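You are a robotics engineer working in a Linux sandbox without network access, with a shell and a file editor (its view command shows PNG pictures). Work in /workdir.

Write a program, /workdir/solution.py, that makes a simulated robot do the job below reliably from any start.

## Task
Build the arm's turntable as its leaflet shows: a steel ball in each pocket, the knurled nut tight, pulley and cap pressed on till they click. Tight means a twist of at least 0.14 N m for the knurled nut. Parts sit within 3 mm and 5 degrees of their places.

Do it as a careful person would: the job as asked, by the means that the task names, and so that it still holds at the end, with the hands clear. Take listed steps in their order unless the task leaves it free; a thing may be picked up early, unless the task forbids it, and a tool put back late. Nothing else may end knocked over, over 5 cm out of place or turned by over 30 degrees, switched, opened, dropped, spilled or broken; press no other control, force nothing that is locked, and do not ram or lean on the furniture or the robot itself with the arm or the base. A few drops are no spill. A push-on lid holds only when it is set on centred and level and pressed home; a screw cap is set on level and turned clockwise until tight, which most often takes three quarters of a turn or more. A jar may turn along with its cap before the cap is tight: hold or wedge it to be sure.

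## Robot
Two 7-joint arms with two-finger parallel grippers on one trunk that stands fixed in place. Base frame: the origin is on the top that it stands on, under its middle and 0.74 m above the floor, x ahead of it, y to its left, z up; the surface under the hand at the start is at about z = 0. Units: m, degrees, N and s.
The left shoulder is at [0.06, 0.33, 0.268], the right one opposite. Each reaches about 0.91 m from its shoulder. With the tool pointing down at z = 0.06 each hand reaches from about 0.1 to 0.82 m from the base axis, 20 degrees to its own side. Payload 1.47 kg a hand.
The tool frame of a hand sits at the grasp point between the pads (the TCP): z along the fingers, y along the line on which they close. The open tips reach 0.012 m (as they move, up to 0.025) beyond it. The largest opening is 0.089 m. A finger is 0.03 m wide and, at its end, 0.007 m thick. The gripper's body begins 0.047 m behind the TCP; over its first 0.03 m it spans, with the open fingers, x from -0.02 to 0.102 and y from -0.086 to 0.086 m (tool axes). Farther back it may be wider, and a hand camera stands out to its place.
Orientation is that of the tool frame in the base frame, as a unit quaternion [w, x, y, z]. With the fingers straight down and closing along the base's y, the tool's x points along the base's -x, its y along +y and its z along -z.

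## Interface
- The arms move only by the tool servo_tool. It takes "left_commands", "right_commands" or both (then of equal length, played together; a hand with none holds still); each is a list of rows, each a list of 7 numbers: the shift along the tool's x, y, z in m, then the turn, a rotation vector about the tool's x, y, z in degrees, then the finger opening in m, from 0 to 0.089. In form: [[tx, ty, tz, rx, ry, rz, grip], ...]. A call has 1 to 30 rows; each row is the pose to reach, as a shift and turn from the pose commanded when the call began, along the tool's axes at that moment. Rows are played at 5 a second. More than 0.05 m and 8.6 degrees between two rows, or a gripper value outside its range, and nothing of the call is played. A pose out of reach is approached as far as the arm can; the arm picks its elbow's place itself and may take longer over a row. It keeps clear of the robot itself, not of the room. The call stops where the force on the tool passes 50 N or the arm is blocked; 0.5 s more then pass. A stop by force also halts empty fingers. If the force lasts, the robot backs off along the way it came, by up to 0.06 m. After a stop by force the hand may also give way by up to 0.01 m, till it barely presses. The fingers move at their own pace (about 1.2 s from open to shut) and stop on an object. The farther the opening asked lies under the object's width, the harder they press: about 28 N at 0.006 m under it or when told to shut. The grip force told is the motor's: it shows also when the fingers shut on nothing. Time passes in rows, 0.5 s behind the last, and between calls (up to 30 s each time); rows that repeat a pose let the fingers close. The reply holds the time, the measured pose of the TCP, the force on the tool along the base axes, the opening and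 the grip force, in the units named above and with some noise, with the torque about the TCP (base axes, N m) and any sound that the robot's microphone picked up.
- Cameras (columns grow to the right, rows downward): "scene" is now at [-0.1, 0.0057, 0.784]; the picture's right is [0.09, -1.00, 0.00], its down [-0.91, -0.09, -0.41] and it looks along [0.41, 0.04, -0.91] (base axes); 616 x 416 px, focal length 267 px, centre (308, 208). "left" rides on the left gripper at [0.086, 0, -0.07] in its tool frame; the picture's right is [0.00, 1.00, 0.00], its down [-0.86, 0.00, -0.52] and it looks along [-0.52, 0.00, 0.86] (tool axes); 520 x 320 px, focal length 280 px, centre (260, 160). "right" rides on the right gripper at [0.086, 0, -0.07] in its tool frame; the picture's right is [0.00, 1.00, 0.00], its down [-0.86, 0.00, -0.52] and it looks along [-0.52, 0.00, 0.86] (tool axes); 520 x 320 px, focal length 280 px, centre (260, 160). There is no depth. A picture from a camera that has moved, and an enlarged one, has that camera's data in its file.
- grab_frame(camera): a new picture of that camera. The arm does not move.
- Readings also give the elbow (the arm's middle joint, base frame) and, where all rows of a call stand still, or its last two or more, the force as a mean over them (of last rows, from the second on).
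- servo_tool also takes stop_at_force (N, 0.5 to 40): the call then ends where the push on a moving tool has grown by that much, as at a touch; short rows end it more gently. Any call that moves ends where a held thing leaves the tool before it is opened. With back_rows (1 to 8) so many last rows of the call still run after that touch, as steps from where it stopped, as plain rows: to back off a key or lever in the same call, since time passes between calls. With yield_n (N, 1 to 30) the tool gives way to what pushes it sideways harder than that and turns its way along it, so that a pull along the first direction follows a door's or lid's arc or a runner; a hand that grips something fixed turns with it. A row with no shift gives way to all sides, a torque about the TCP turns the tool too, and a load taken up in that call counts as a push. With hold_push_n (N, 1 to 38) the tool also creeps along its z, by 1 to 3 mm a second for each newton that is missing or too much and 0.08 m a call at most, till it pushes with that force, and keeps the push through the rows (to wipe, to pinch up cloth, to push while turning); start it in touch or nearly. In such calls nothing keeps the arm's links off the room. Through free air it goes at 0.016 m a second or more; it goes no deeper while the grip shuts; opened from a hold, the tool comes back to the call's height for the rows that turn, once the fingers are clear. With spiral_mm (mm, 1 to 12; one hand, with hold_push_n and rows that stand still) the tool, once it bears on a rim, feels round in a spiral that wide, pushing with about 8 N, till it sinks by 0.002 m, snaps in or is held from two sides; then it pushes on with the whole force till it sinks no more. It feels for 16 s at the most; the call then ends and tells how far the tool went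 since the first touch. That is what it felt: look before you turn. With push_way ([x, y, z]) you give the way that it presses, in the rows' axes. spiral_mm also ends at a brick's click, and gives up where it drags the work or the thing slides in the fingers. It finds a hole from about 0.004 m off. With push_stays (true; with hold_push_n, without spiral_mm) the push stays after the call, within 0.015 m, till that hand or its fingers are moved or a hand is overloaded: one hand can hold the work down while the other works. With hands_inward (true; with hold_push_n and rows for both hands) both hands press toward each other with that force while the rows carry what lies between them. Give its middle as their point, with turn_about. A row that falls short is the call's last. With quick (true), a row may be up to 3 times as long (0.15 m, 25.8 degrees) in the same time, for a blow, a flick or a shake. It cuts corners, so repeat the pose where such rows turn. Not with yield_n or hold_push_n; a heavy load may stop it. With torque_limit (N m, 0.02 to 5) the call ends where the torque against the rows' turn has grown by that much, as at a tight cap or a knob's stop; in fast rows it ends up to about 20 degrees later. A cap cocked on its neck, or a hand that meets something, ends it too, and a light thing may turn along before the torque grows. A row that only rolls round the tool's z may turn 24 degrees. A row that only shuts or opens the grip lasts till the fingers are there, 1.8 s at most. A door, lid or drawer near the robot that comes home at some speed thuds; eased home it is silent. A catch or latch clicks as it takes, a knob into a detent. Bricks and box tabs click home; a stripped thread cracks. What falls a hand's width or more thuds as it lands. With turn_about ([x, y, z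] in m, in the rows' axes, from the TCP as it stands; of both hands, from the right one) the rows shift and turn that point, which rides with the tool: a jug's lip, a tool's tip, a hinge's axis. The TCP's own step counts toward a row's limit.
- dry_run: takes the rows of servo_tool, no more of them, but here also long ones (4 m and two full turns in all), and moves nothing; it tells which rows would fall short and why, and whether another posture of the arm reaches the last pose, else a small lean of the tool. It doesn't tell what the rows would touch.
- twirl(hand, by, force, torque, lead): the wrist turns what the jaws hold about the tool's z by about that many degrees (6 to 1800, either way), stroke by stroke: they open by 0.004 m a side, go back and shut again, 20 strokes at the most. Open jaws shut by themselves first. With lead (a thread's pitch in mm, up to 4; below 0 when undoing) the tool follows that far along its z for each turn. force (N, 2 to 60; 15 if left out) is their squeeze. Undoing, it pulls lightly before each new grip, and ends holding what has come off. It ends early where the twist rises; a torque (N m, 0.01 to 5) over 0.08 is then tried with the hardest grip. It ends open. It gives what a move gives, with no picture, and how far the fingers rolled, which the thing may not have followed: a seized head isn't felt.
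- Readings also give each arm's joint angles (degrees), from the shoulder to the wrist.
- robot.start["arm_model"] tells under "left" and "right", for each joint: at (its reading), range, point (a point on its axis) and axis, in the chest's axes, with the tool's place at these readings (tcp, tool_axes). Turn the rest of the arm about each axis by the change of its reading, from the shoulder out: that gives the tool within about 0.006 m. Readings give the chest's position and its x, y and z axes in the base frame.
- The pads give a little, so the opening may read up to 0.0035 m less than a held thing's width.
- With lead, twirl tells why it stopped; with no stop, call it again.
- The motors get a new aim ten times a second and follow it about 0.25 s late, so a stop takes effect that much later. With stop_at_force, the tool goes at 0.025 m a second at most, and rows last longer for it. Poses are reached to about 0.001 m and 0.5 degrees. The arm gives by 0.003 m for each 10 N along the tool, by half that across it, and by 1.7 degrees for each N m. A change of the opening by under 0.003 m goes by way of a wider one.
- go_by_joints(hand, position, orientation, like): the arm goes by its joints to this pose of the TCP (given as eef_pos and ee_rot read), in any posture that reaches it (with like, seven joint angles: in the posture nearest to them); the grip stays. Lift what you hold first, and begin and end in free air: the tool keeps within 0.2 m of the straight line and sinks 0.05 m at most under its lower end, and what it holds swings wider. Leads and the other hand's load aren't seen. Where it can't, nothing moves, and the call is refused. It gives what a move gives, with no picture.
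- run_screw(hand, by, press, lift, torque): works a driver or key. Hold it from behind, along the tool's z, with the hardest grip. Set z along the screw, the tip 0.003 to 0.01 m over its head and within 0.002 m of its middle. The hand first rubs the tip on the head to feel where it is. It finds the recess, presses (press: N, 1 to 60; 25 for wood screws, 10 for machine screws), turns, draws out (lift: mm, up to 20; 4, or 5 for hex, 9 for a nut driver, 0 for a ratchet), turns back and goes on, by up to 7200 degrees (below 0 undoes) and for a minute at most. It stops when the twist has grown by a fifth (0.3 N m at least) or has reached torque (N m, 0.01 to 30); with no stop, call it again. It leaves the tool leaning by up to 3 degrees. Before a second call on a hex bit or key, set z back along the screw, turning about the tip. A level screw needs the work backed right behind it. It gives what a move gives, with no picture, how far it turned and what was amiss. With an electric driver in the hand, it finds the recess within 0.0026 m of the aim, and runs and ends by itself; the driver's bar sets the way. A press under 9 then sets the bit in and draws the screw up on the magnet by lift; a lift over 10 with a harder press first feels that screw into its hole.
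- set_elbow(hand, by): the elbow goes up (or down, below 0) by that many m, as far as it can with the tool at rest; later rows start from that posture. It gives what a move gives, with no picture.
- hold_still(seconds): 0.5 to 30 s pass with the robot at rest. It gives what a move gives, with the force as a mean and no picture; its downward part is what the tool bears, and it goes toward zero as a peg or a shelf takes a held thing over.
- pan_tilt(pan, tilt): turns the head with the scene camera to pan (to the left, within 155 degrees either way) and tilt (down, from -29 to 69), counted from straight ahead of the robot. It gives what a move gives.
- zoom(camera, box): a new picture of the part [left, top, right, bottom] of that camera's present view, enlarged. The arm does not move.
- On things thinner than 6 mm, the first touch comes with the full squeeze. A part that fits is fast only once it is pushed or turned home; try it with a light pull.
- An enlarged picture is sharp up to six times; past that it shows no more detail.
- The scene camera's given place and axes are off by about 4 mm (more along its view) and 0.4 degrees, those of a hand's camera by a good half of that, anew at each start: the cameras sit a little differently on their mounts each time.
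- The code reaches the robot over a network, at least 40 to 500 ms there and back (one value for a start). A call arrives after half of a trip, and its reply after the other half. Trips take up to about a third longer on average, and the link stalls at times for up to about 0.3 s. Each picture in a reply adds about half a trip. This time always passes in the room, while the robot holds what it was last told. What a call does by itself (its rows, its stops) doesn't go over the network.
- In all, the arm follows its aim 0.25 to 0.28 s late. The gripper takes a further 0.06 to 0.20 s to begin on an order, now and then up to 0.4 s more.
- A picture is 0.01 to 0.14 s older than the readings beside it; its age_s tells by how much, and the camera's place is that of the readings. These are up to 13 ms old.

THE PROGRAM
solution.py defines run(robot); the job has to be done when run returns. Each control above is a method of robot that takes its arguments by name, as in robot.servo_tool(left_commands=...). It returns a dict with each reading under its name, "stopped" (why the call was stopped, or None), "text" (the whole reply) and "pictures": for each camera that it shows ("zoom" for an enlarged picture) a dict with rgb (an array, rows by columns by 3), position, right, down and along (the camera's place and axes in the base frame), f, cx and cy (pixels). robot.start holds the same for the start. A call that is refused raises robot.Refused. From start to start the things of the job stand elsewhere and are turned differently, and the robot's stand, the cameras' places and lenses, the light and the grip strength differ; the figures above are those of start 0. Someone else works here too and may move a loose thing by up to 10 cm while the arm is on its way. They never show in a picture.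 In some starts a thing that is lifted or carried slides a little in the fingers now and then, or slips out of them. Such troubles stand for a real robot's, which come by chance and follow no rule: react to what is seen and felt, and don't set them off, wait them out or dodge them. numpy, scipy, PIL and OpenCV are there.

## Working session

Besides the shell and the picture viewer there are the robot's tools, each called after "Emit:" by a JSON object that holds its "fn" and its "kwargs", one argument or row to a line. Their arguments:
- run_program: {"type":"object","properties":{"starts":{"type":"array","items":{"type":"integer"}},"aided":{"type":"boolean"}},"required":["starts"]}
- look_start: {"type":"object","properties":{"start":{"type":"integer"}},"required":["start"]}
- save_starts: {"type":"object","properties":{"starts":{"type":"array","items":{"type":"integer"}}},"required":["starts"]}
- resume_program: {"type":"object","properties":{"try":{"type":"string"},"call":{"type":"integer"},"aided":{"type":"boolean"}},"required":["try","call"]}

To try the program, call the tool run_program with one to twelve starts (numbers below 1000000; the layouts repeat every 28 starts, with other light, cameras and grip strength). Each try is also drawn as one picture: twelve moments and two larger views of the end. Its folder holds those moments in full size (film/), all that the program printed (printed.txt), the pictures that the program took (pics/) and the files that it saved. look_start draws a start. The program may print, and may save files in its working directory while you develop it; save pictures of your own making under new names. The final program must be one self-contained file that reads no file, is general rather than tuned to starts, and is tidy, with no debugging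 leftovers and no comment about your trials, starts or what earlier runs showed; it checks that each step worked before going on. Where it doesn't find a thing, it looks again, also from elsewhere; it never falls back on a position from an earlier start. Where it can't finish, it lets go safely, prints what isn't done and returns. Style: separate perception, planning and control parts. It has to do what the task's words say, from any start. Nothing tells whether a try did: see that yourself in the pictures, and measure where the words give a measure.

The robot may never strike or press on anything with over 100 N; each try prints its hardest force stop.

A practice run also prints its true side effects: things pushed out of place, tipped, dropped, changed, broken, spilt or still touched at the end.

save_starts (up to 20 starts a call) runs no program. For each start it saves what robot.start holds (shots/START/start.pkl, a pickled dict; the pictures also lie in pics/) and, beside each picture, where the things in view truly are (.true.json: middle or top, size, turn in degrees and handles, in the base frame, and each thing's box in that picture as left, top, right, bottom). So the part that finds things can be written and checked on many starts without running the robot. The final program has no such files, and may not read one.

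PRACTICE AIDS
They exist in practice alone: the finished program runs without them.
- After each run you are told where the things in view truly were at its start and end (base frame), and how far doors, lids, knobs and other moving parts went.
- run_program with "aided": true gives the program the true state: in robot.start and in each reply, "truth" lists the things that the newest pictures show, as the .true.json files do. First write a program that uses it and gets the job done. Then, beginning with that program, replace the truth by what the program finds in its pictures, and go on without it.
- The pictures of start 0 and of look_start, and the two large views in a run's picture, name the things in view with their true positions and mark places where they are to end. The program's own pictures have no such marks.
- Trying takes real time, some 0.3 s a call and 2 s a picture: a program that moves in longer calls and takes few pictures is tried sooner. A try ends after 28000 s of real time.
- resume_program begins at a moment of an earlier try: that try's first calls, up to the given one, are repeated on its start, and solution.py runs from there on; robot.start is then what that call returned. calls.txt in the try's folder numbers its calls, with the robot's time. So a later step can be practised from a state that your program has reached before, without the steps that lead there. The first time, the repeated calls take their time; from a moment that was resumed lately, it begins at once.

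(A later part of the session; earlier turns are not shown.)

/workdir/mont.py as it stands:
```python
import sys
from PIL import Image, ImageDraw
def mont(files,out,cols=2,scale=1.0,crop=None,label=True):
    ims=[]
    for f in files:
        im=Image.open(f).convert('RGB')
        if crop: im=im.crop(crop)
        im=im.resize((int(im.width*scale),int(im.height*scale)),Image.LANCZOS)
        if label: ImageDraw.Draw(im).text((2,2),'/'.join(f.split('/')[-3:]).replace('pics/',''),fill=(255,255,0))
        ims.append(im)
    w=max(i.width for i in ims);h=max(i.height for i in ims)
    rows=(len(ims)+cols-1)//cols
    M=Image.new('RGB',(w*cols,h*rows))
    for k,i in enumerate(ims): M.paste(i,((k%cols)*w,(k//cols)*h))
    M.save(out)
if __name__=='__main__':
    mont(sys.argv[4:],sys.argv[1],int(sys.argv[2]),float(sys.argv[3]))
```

View /workdir/m.png

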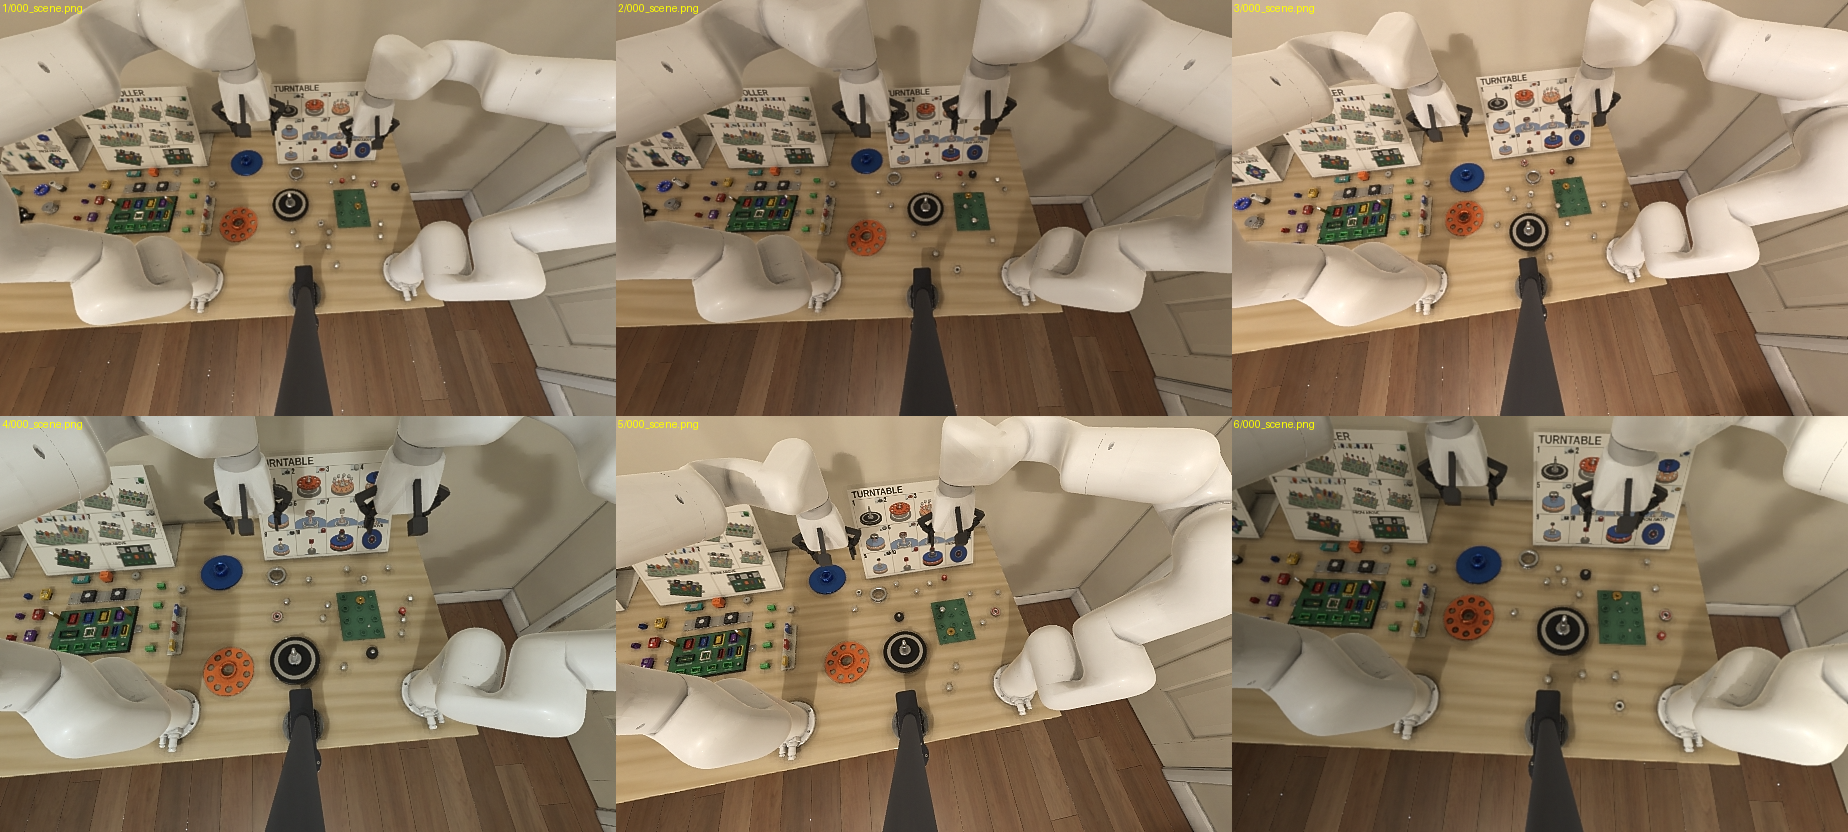

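View /workdir/m2.png

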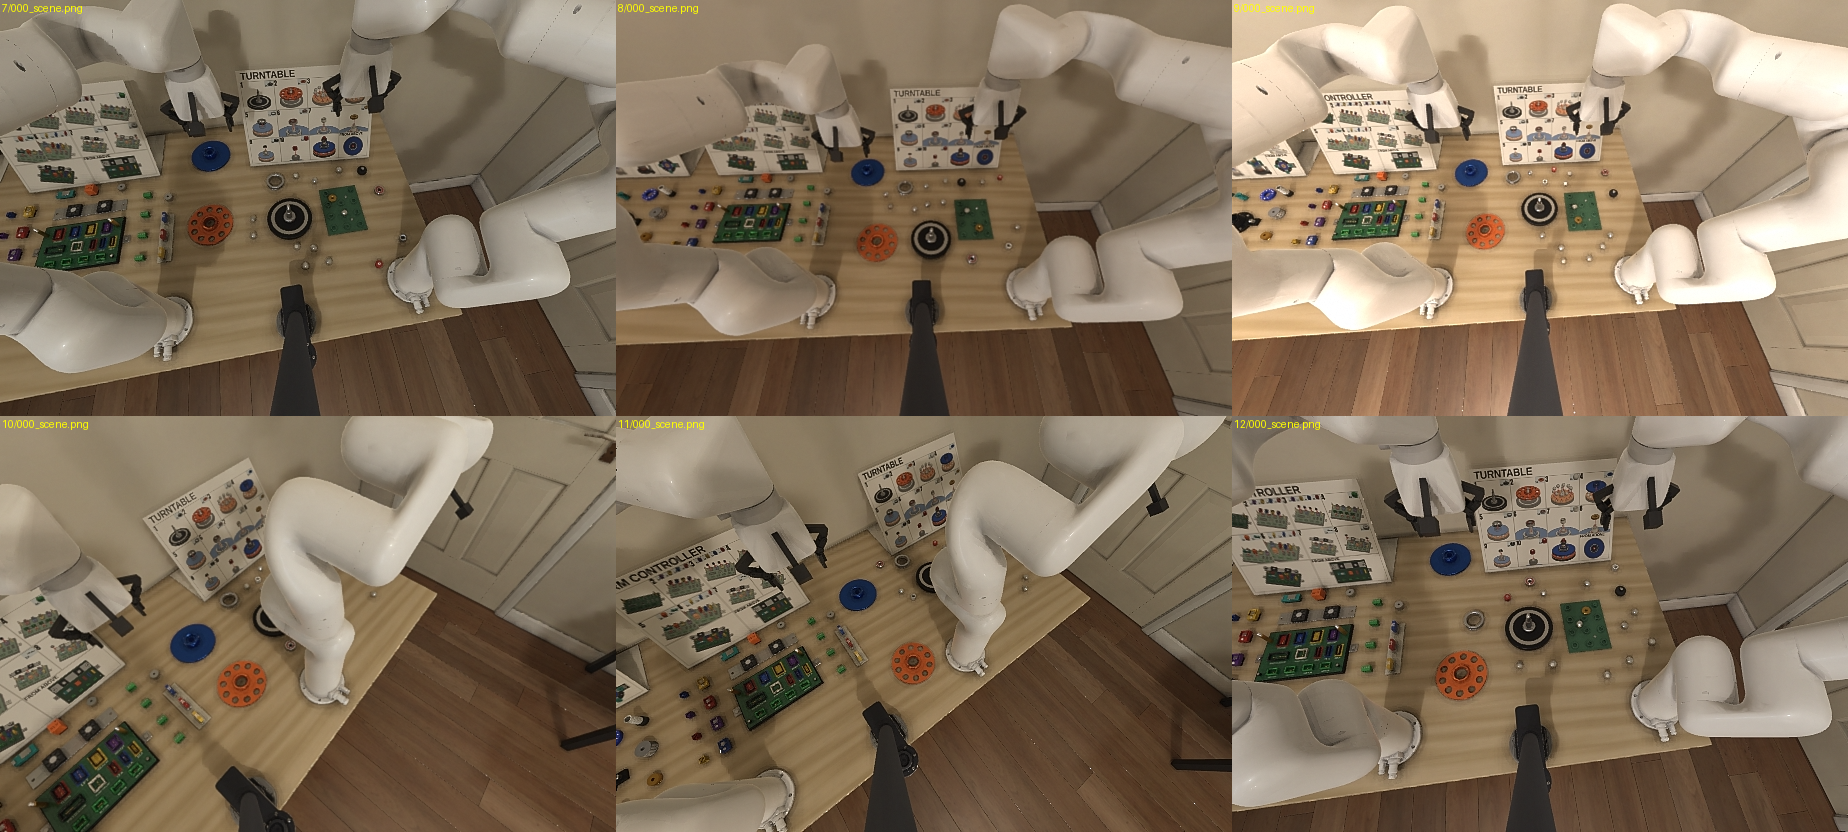

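```bash
cd /workdir; cat > solution.py <<'E'
import numpy as np, pickle
from scipy.spatial.transform import Rotation as Rot
def Rq(q): return Rot.from_quat([q[1],q[2],q[3],q[0]])
def move(robot,st,hand,p,R,grip=0.089,**kw):
    p0=np.array(st[hand+'_eef_pos']);R0=Rq(st[hand+'_ee_rot'])
    d=R0.inv().apply(np.array(p)-p0); r=(R0.inv()*R).as_rotvec(degrees=True)
    n=int(max(np.linalg.norm(d)/0.04,np.linalg.norm(r)/8,1))+1
    rows=[[*(d*k/n),*(r*k/n),grip] for k in range(1,n+1)]
    return robot.servo_tool(**{hand+'_commands':[[float(v) for v in r] for r in rows]},**kw)
DOWN=Rq([0,0,1,0])
def run(robot):
    s=robot.start
    s=move(robot,s,'right',[0.25,-0.45,0.35],DOWN)
    print(s['text'], s.keys(), list(s['pictures']))
    for i in range(3):
      for j in range(4):
        cx=305+j*36+ (1-i)*0; cy=72+i*29
        robot.zoom(camera='scene',box=[cx-30,cy-21,cx+30,cy+21])
    robot.zoom(camera='scene',box=[280,35,440,155])
    # hand camera at leaflet
    R=Rot.from_euler('y',-35,degrees=True)*DOWN
    s=move(robot,s,'right',[0.45,-0.12,0.22],R)
    print(s['text'])
    robot.grab_frame(camera='right')
    for i in range(3):
      for j in range(4):
        cx=110+j*100; cy=60+i*90
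        robot.zoom(camera='right',box=[cx-80,cy-50,cx+80,cy+50])
E

```

```text
(no output)
```

Emit:
{"fn": "run_program", "kwargs": {
  "starts": [0],
  "aided": true
}}

```text
start 0: the program ran to its end; ended at 22 s after 28 calls; force stops 0; side effects: none; picture: runs/003_start0/film.png
truly, at the start (base frame, m): turntable base middle [0.225, 0.032, 0.046], turned 8.0 degrees; ball cage middle [0.209, 0.224, 0.009], turned 92.0 degrees; steel ball middle [0.268, -0.332, 0.01], turned 126.0 degrees; steel ball middle [0.114, -0.077, 0.01], turned 4.0 degrees; steel ball middle [0.425, -0.056, 0.01], turned -133.0 degrees; steel ball middle [0.341, -0.138, 0.014], turned -142.0 degrees; steel ball middle [0.413, -0.125, 0.01], turned -86.0 degrees; steel ball middle [0.337, -0.299, 0.01], turned 12.0 degrees; steel ball middle [0.334, -0.037, 0.01], turned -146.0 degrees; steel ball middle [0.404, -0.175, 0.01], turned -92.0 degrees; steel ball middle [0.045, -0.152, 0.01], turned -25.0 degrees; platter middle [0.378, 0.309, 0.014], turned 180.0 degrees; sealed bearing middle [0.439, -0.005, 0.005], turned -61.0 degrees; nylon spacer middle [0.387, -0.289, 0.007], turned 64.0 degrees; brass washer middle [0.289, -0.147, 0.01], turned -109.0 degrees; toothed pulley middle [0.344, 0.167, 0.007], turned -101.0 degrees
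truly, at the end (base frame, m): turntable base middle [0.225, 0.032, 0.046], turned 8.0 degrees; ball cage middle [0.209, 0.224, 0.009], turned 92.0 degrees; steel ball middle [0.268, -0.332, 0.01], turned 126.0 degrees; steel ball middle [0.114, -0.077, 0.01], turned 4.0 degrees; steel ball middle [0.425, -0.056, 0.01], turned -133.0 degrees; steel ball middle [0.413, -0.125, 0.01], turned -86.0 degrees; steel ball middle [0.045, -0.152, 0.01], turned -25.0 degrees; platter middle [0.378, 0.309, 0.014], turned 180.0 degrees; sealed bearing middle [0.439, -0.005, 0.005], turned -61.0 degrees; nylon spacer middle [0.387, -0.289, 0.007], turned 64.0 degrees; brass washer middle [0.289, -0.147, 0.01], turned -109.0 degrees; toothed pulley middle [0.344, 0.167, 0.007], turned -101.0 degrees; knurled nut middle [0.411, -0.235, 0.011], turned -46.0 degrees; encoder cap middle [0.397, 0.101, 0.007], turned -117.0 degrees; turntable leaflet middle [0.599, -0.074, 0.133], turned -89.0 degrees; thumb nut middle [0.398, 0.405, 0.007], turned -90.0 degrees
t: 2.9
left_eef_pos: [0.4163, 0.2025, 0.3185]
left_ee_rot: [0.0, 0.0, 1.0, 0.0]
left_ft_force: [0.9, -0.4, -0.7]
left_ft_torque: [0.01, -0.04, 0.0]
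left_opening: 0.0887
left_gripper_force: 0.1
left_joint angles: [84.6, -34.5, -49.1, 120.4, -25.5, 84.4, -136.3]
left_elbow: [0.0868, 0.4695, 0.5278]
right_eef_pos: [0.2487, -0.4493, 0.3491]
right_ee_rot: [0.0, 0.0, 1.0, 0.001]
right_ft_force: [-0.6, -0.3, -0.7]
right_ft_torque: [0.02, 0.0, 0.0]
right_opening: 0.089
right_gripper_force: 0.0
right_joint angles: [45.0, -72.1, -31.3, 132.3, -32.5, 113.2, -159.7]
right_elbow: [-0.1086, -0.5349, 0.4017]
right joints allow a turn about the tool's z of: [360.0, -70.0]
chest position: [0.0001, -0.0, 0.2682]
chest axes: [[1.0, 0.0, 0.0], [0.0, 1.0, 0.0], [0.0, 0.0, 1.0]]
head pan, tilt: [5.4, 65.8] dict_keys(['stopped', 'text', 't', 'left_eef_pos', 'left_ee_rot', 'left_ft_force', 'left_ft_torque', 'left_opening', 'left_gripper_force', 'left_joint angles', 'left_elbow', 'right_eef_pos', 'right_ee_rot', 'right_ft_force', 'right_ft_torque', 'right_opening', 'right_gripper_force', 'right_joint angles', 'right_elbow', "right joints allow a turn about the tool's z of", 'chest position', 'chest axes', 'head pan, tilt', 'truth', 'pictures']) []
t: 13.9
left_eef_pos: [0.4163, 0.2025, 0.3185]
left_ee_rot: [0.001, 0.0, 1.0, 0.0]
left_ft_force: [0.1, -0.9, -0.5]
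left_ft_torque: [0.01, -0.02, -0.01]
left_opening: 0.0887
left_gripper_force: 0.0
left_joint angles: [84.6, -34.5, -49.1, 120.4, -25.5, 84.4, -136.3]
left_elbow: [0.0868, 0.4695, 0.5278]
right_eef_pos: [0.45, -0.1196, 0.2197]
right_ee_rot: [0.297, 0.001, 0.955, -0.001]
right_ft_force: [-0.5, -0.2, 0.3]
right_ft_torque: [0.01, 0.06, -0.01]
right_opening: 0.089
right_gripper_force: 0.0
right_joint angles: [59.9, -21.5, -26.1, 147.1, -55.3, 34.0, -104.6]
right_elbow: [0.0462, -0.3978, 0.5587]
right joints allow a turn about the tool's z of: [360.0, -80.0]
chest position: [0.0001, -0.0, 0.2682]
chest axes: [[1.0, 0.0, 0.0], [0.0, 1.0, 0.0], [0.0, 0.0, 1.0]]
head pan, tilt: [5.4, 65.8]
```

```bash
cd /workdir; ls runs/003_start0/pics/*.png; P=runs/003_start0/pics; python3 mont.py m.png 4 0.8 $(ls $P/*zoom.png | head -12)
```

```text
runs/003_start0/pics/000_left.png
runs/003_start0/pics/000_right.png
runs/003_start0/pics/000_scene.png
runs/003_start0/pics/002_zoom.png
runs/003_start0/pics/003_zoom.png
runs/003_start0/pics/004_zoom.png
runs/003_start0/pics/005_zoom.png
runs/003_start0/pics/007_zoom.png
runs/003_start0/pics/008_zoom.png
runs/003_start0/pics/009_zoom.png
runs/003_start0/pics/010_zoom.png
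runs/003_start0/pics/011_zoom.png
runs/003_start0/pics/012_zoom.png
runs/003_start0/pics/013_zoom.png
runs/003_start0/pics/014_zoom.png
runs/003_start0/pics/015_zoom.png
runs/003_start0/pics/018_right.png
runs/003_start0/pics/019_zoom.png
runs/003_start0/pics/020_zoom.png
runs/003_start0/pics/021_zoom.png
runs/003_start0/pics/023_zoom.png
runs/003_start0/pics/024_zoom.png
runs/003_start0/pics/025_zoom.png
runs/003_start0/pics/026_zoom.png
runs/003_start0/pics/027_zoom.png
runs/003_start0/pics/028_zoom.png
runs/003_start0/pics/029_zoom.png
runs/003_start0/pics/030_zoom.png
runs/003_start0/pics/031_zoom.png
```

View /workdir/m.png

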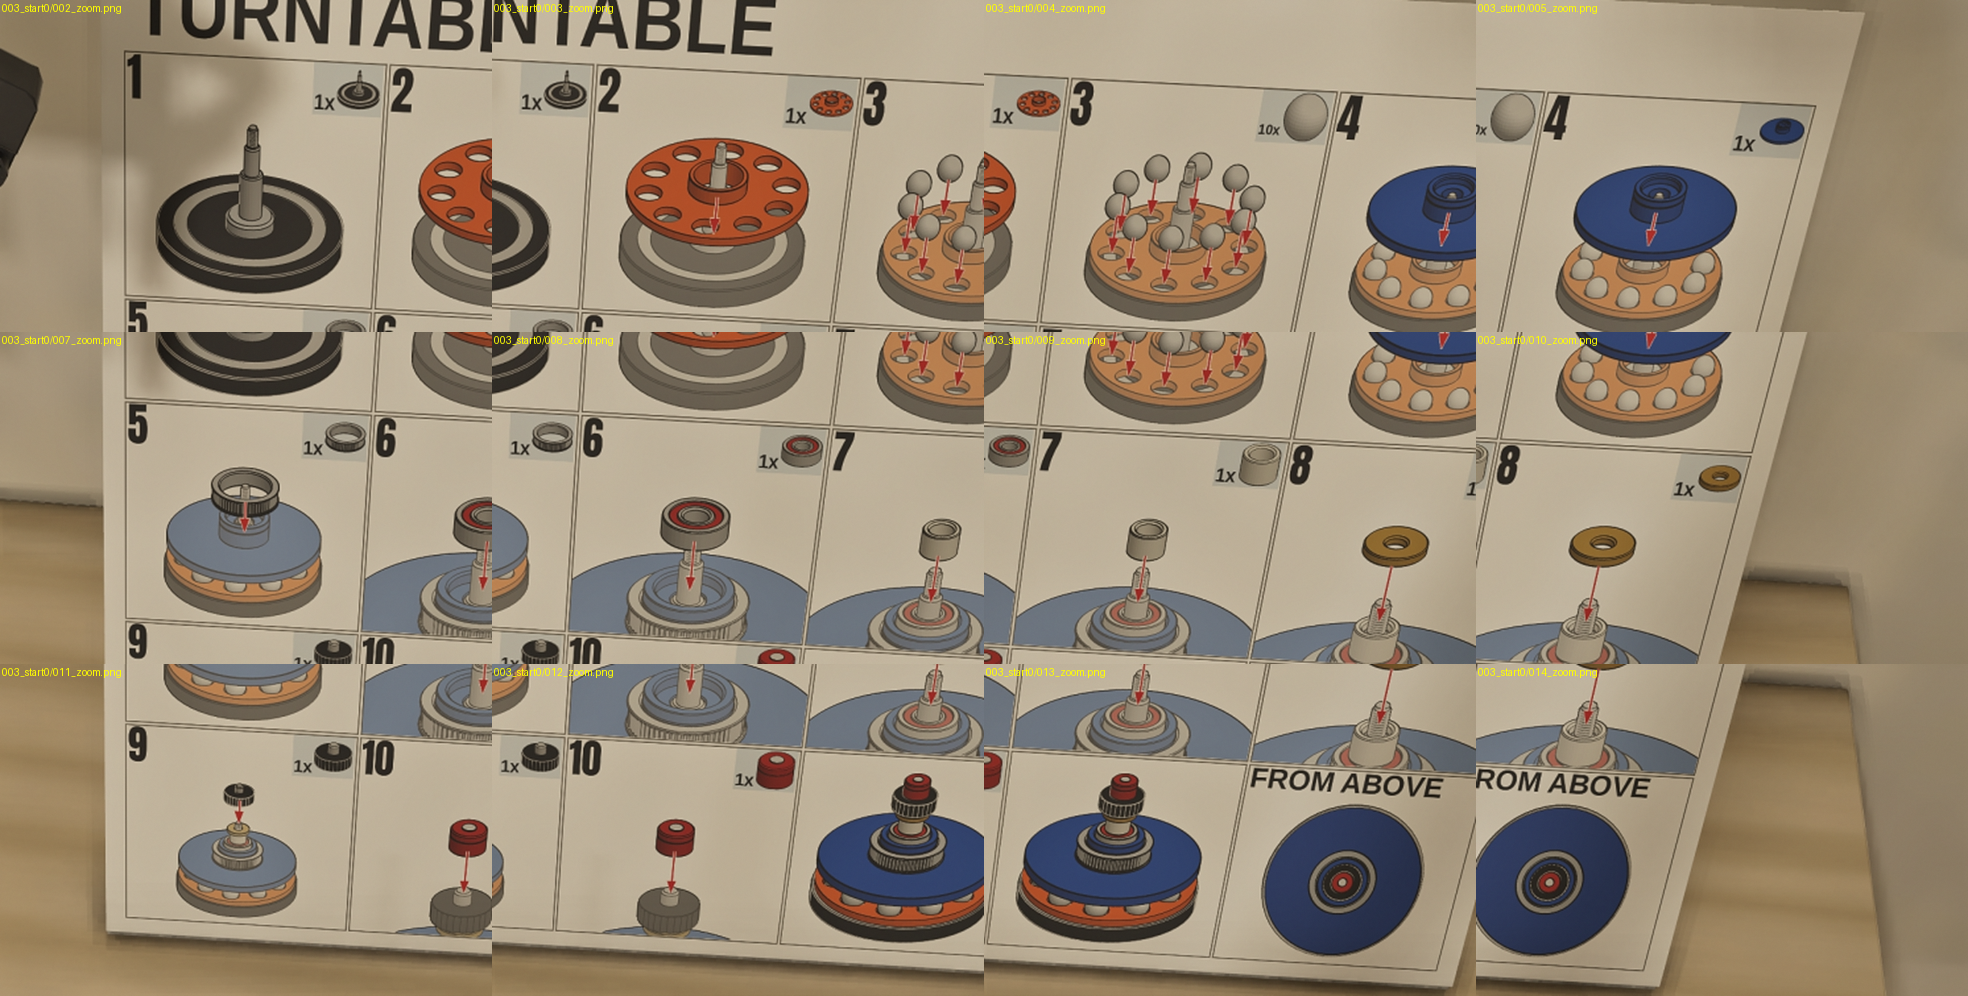

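```bash
cd /workdir; mkdir -p dev
cat > dev/xlib.py <<'E'
import numpy as np, pickle, time, math
from scipy.spatial.transform import Rotation as Rot
def Rq(q): return Rot.from_quat([q[1],q[2],q[3],q[0]])
DOWN=Rq([0,0,1,0])
def ori(yaw,pitch=0): 
    # pitch>0: fingers tilt toward heading (camera looks more level)
    return Rot.from_euler('z',yaw,degrees=True)*Rot.from_euler('y',-pitch,degrees=True)*DOWN
CAM=np.array([0.086,0,-0.07]); ALONG=np.array([-0.517,0,0.856])
class X:
    def __init__(s,robot):
        s.r=robot; s.st=dict(robot.start); s.log=[]; s.grip={h:robot.start[h+'_opening'] for h in('left','right')}
    def call(s,name,tag=None,**kw):
        r=getattr(s.r,name)(**kw)
        if 'left_eef_pos' in r: s.st=r
        s.log.append(dict(name=name,tag=tag,kw=kw,reply=r,st={k:v for k,v in s.st.items() if k!='pictures'}))
        return r
    def pose(s,h): return np.array(s.st[h+'_eef_pos']),Rq(s.st[h+'_ee_rot'])
    def move(s,h,p,R,grip=None,step=0.04,hold=1,**kw):
        if grip is not None: s.grip[h]=grip
        p0,R0=s.pose(h)
        d=R0.inv().apply(np.array(p)-p0); r=(R0.inv()*R).as_rotvec(degrees=True)
        n=int(max(np.linalg.norm(d)/step,np.linalg.norm(r)/8))+1
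        rows=[[*(d*k/n),*(r*k/n),min(s.grip[h],0.089)] for k in list(range(1,n+1))+[n]*hold]
        r=s.call('servo_tool',**{h+'_commands':[[float(v) for v in r] for r in rows]},**kw)
        p1,R1=s.pose(h)
        print(h,'t',r['t'],'->',np.round(p,4),'err',np.round((p1-p)*1000,1),round(float((R1.inv()*R).magnitude()*57.3),2),r[h+'_joint angles'],r['stopped'])
        return r
    def look_at(s,h,t,dist,yaw,pitch):
        R=ori(yaw,pitch); p=np.array(t)-R.apply(CAM+ALONG*dist)
        return s.move(h,p,R)
    def zoom_on(s,cam,t,rad,tag=None):
        if cam=='scene': c=s.r.start['pictures']['scene']; pos=c['position'];A=np.array([c['right'],c['down'],c['along']])
        else:
            c=s.r.start['pictures'][cam]; p,R=s.pose(cam); pos=p+R.apply(CAM); A=R.apply([[0,1,0],[-0.856,0,-0.517],ALONG])
        v=A@(np.array(t)-pos); u=c['cx']+c['f']*v[0]/v[2]; w=c['cy']+c['f']*v[1]/v[2]; k=c['f']*rad/v[2]
        H,W=c['rgb'].shape[:2]
        box=[max(0,int(u-k*W/H)),max(0,int(w-k)),min(W,int(u+k*W/H)),min(H,int(w+k))]
        return s.call('zoom',tag=tag,camera=cam,box=box)
    def save(s): pickle.dump(s.log,open('log.pkl','wb'))
E
cat > dev/e1.py <<'E'
def run(robot):
    x=X(robot)
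    try:
        x.move('left',[0.3,0.45,0.35],ori(0))
        h='right'
        parts=dict(spacer=(0.387,-0.289,0.007,.016),nut=(0.411,-0.235,0.011,.022),washer=(0.289,-0.147,0.01,.025),ball=(0.413,-0.125,0.01,.016),bearing=(0.439,-0.005,0.005,.022),cap=(0.397,0.101,0.007,.016),pulley=(0.344,0.167,0.007,.035))
        for n,(a,b,c,r) in parts.items():
            x.look_at(h,(a,b,c),0.19,-20,-20); x.zoom_on(h,(a,b,c),r,n+'_top')
        for n,(a,b,c,r) in list(parts.items())[::-1]:
            x.look_at(h,(a,b,c+0.03),0.2,-30,25); x.zoom_on(h,(a,b,c),r,n+'_side')
        x.move(h,[0.35,-0.2,0.25],ori(-90))
        x.move(h,[0.35,-0.1,0.25],ori(-170))
        x.call('grab_frame',tag='mast',camera=h)
        x.look_at(h,(0,0,0.2),0.45,-190,45)
        x.call('grab_frame',tag='mast',camera=h)
        x.move(h,[0.3,-0.25,0.25],ori(-230,30))
        x.call('grab_frame',tag='mast',camera=h)
        x.move(h,[0.3,-0.2,0.25],ori(-230,0))
        b=(0.225,0.032,0.046)
        x.look_at(h,b,0.25,-230,0);x.zoom_on(h,b,0.075,'base')
        x.look_at(h,(0.225,0.032,0.08),0.22,-230,35);x.zoom_on(h,b,0.075,'base');x.zoom_on(h,(0.225,0.032,0.07),0.028,'spindle');x.zoom_on(h,(0.225,0.032,0.03),0.028,'spindle')
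        x.move(h,[0.3,-0.3,0.3],ori(-200,0))
        h='left'
        for n,b in (('cage',(0.209,0.224,0.009)),('platter',(0.378,0.309,0.014))):
            x.look_at(h,b,0.22,60,-15);x.zoom_on(h,b,0.075,n);x.zoom_on(h,b,0.035,n)
            x.look_at(h,np.add(b,(0,0,0.03)),0.24,70,25);x.zoom_on(h,b,0.055,n);x.zoom_on(h,b,0.028,n)
    finally: x.save()
E
cat dev/xlib.py dev/e1.py > solution.py
```

```text
(no output)
```

Emit:
{"fn": "run_program", "kwargs": {
  "starts": [0],
  "aided": true
}}

```text
start 0: the program ran to its end; ended at 77 s after 56 calls; force stops 0; side effects: none; picture: runs/004_start0/film.png
truly, at the start (base frame, m): turntable base middle [0.225, 0.032, 0.046], turned 8.0 degrees; ball cage middle [0.209, 0.224, 0.009], turned 92.0 degrees; steel ball middle [0.268, -0.332, 0.01], turned 126.0 degrees; steel ball middle [0.114, -0.077, 0.01], turned 4.0 degrees; steel ball middle [0.425, -0.056, 0.01], turned -133.0 degrees; steel ball middle [0.341, -0.138, 0.014], turned -142.0 degrees; steel ball middle [0.413, -0.125, 0.01], turned -86.0 degrees; steel ball middle [0.337, -0.299, 0.01], turned 12.0 degrees; steel ball middle [0.334, -0.037, 0.01], turned -146.0 degrees; steel ball middle [0.404, -0.175, 0.01], turned -92.0 degrees; steel ball middle [0.045, -0.152, 0.01], turned -25.0 degrees; platter middle [0.378, 0.309, 0.014], turned 180.0 degrees; sealed bearing middle [0.439, -0.005, 0.005], turned -61.0 degrees; nylon spacer middle [0.387, -0.289, 0.007], turned 64.0 degrees; brass washer middle [0.289, -0.147, 0.01], turned -109.0 degrees; toothed pulley middle [0.344, 0.167, 0.007], turned -101.0 degrees
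truly, at the end (base frame, m): turntable base middle [0.225, 0.032, 0.046], turned 8.0 degrees; ball cage middle [0.209, 0.224, 0.009], turned 92.0 degrees; steel ball middle [0.283, -0.261, 0.01], turned 166.0 degrees; steel ball middle [0.268, -0.332, 0.01], turned 126.0 degrees; steel ball middle [0.114, -0.077, 0.01], turned 4.0 degrees; steel ball middle [0.425, -0.056, 0.01], turned -133.0 degrees; steel ball middle [0.341, -0.138, 0.014], turned -142.0 degrees; steel ball middle [0.413, -0.125, 0.01], turned -86.0 degrees; steel ball middle [0.337, -0.299, 0.01], turned 12.0 degrees; steel ball middle [0.334, -0.037, 0.01], turned -146.0 degrees; steel ball middle [0.404, -0.175, 0.01], turned -92.0 degrees; steel ball middle [0.045, -0.152, 0.01], turned -25.0 degrees; platter middle [0.378, 0.309, 0.014], turned 180.0 degrees; sealed bearing middle [0.439, -0.005, 0.005], turned -61.0 degrees; nylon spacer middle [0.387, -0.289, 0.007], turned 64.0 degrees; brass washer middle [0.289, -0.147, 0.01], turned -109.0 degrees
.5  0.6] 0.02 [43.2, 26.3, -12.7, 104.1, 23.3, 65.2, -141.5] None
right t 17.4 -> [0.416  0.0941 0.0982] err [-1.9  1.2 -1.9] 0.12 [51.3, 31.3, -9.3, 96.5, 25.1, 64.4, -130.4] None
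right t 19.6 -> [0.363  0.1601 0.0982] err [2.3 0.3 2.2] 0.12 [56.2, 33.3, -5.9, 92.7, 24.9, 63.2, -122.1] None
right t 22.6 -> [0.2933 0.1963 0.1214] err [ 0.5 -0.4  0. ] 0.12 [92.6, 33.0, -22.2, 94.2, -14.2, 61.5, -69.5] None
right t 24.9 -> [0.3463 0.1303 0.1214] err [-1.2 -0.4  0.4] 0.12 [90.6, 25.0, -26.6, 107.5, -17.3, 53.9, -73.3] None
right t 27.2 -> [0.3883 0.0243 0.1194] err [-1.  -2.6 -2.1] 0.4 [86.1, 11.9, -31.1, 126.6, -27.2, 44.2, -74.4] None
right t 29.8 -> [ 0.3623 -0.0957  0.1244] err [-0.5  1.2  0.8] 0.18 [85.9, -11.4, -37.3, 147.3, -45.9, 46.5, -67.3] None
right t 32.3 -> [ 0.2383 -0.1177  0.1244] err [-0.4 -0.1 -0.3] 0.34 [88.7, -28.8, -22.0, 161.4, -42.2, 58.8, -53.5] None
right t 34.8 -> [ 0.3603 -0.2057  0.1254] err [ 2.3 -0.3  0.9] 0.31 [73.9, -32.6, -41.7, 160.8, -61.0, 51.7, -71.8] None
right t 37.0 -> [ 0.3363 -0.2597  0.1214] err [-0.4 -0.8 -1.5] 0.45 [62.3, -47.8, -40.3, 170.8, -66.2, 56.6, -78.0] None
right t 40.7 -> [ 0.35 -0.2   0.25] err [0.6 1.7 2. ] 0.3 [67.8, -38.9, -35.2, 140.3, -21.9, 74.2, -44.6] None
right t 43.8 -> [ 0.35 -0.1   0.25] err [ 0.6 -0.1 -3. ] 0.36 [59.8, -20.8, -19.0, 133.3, -7.5, 67.0, 34.9] None
right t 46.8 -> [ 0.3216 -0.0567  0.3192] err [0.2 1.7 2. ] 0.52 [54.6, 7.0, -28.4, 98.8, 29.5, 111.7, 36.7] None
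right t 49.8 -> [ 0.3  -0.25  0.25] err [-2.3 -2.6 -1.3] 0.32 [35.1, -36.0, -31.7, 143.0, 8.2, 84.1, 59.3] None
right t 52.2 -> [ 0.3  -0.2   0.25] err [-0.8  0.7  1.5] 0.23 [35.4, -41.6, -5.4, 148.1, -3.7, 73.3, 82.2] None
right t 54.7 -> [ 0.2528 -0.0011  0.19  ] err [ 1.3  1.4 -2.5] 0.39 [44.3, -14.0, 14.6, 138.1, 4.2, 55.8, 106.5] None
right t 57.5 -> [ 0.2832 -0.0374  0.161 ] err [0.9 0.1 1.6] 0.35 [43.2, -11.6, -8.3, 144.8, 40.2, 57.4, 59.4] None
right t 62.0 -> [ 0.3 -0.3  0.3] err [-1.5 -1.6 -1.6] 0.55 [28.8, -49.9, -14.4, 143.4, -10.9, 86.2, 40.6] None
left t 65.0 -> [0.2109 0.2273 0.1305] err [-1.9 -2.7 -0.3] 0.15 [43.2, -66.8, -31.2, 176.9, -14.7, 67.2, -84.3] None
left t 68.4 -> [0.1776 0.1378 0.1457] err [ 1.  -0.1  0.6] 0.14 [59.6, -27.3, 13.0, 155.9, -10.4, 70.5, -34.7] None
left t 72.3 -> [0.3799 0.3123 0.1355] err [-0.6 -0.2 -1.7] 0.13 [52.1, -25.9, -55.8, 148.2, -10.1, 55.1, -113.0] None
left t 75.8 -> [0.3466 0.2228 0.1507] err [-0.1 -1.   2.3] 0.23 [46.8, -21.5, -10.2, 151.9, -31.7, 61.4, -54.2] None
```

```bash
cd /workdir; ls runs/004_start0 runs/004_start0/pics | tr '\n' ' '; P=runs/004_start0/pics; python3 mont.py m.png 4 0.9 $(ls $P/*zoom.png | head -14)
```

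```text
runs/004_start0: calls.txt film film.png log.pkl pics printed.txt solution.py  runs/004_start0/pics: 000_left.json 000_left.png 000_right.json 000_right.png 000_scene.json 000_scene.png 004_zoom.json 004_zoom.png 006_zoom.json 006_zoom.png 008_zoom.json 008_zoom.png 011_zoom.json 011_zoom.png 013_zoom.json 013_zoom.png 015_zoom.json 015_zoom.png 018_zoom.json 018_zoom.png 020_zoom.json 020_zoom.png 023_zoom.json 023_zoom.png 025_zoom.json 025_zoom.png 027_zoom.json 027_zoom.png 030_zoom.json 030_zoom.png 032_zoom.json 032_zoom.png 035_zoom.json 035_zoom.png 039_right.json 039_right.png 041_right.json 041_right.png 044_right.json 044_right.png 047_zoom.json 047_zoom.png 050_zoom.json 050_zoom.png 051_zoom.json 051_zoom.png 052_zoom.json 052_zoom.png 056_zoom.json 056_zoom.png 057_zoom.json 057_zoom.png 060_zoom.json 060_zoom.png 061_zoom.json 061_zoom.png 063_zoom.json 063_zoom.png 064_zoom.json 064_zoom.png 067_zoom.json 067_zoom.png 068_zoom.json 068_zoom.png 
```

View /workdir/m.png

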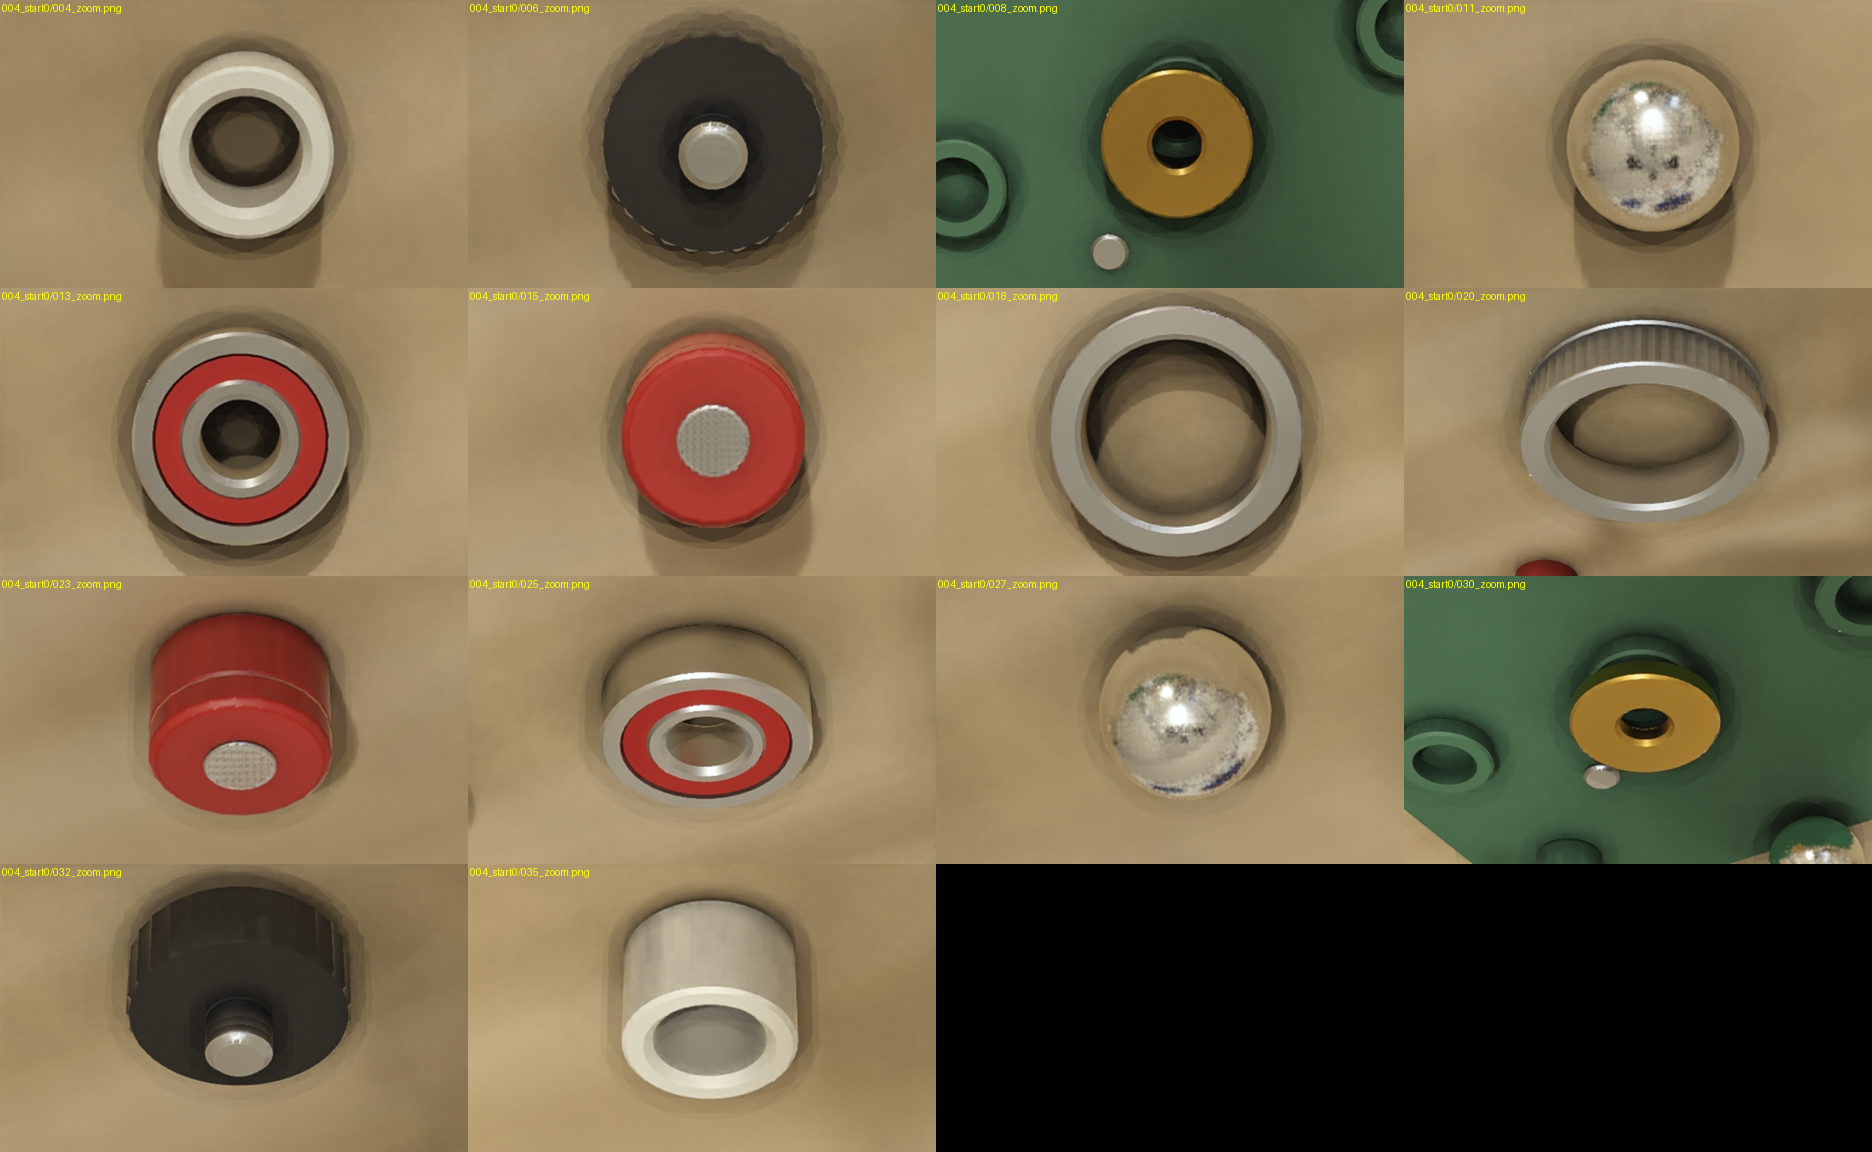

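```bash
cd /workdir; P=runs/004_start0/pics; python3 - <<'E'
from PIL import Image
import glob
fs=sorted(glob.glob('/workdir/runs/004_start0/pics/*.png'))
fs=[f for f in fs if int(f.split('/')[-1][:3])>=39]
M=Image.new('RGB',(520*4,320*4))
for k,f in enumerate(fs): M.paste(Image.open(f).rotate(180),((k%4)*520,(k//4)*320))
M.save('/workdir/m.png')
E
```

```text
(no output)
```

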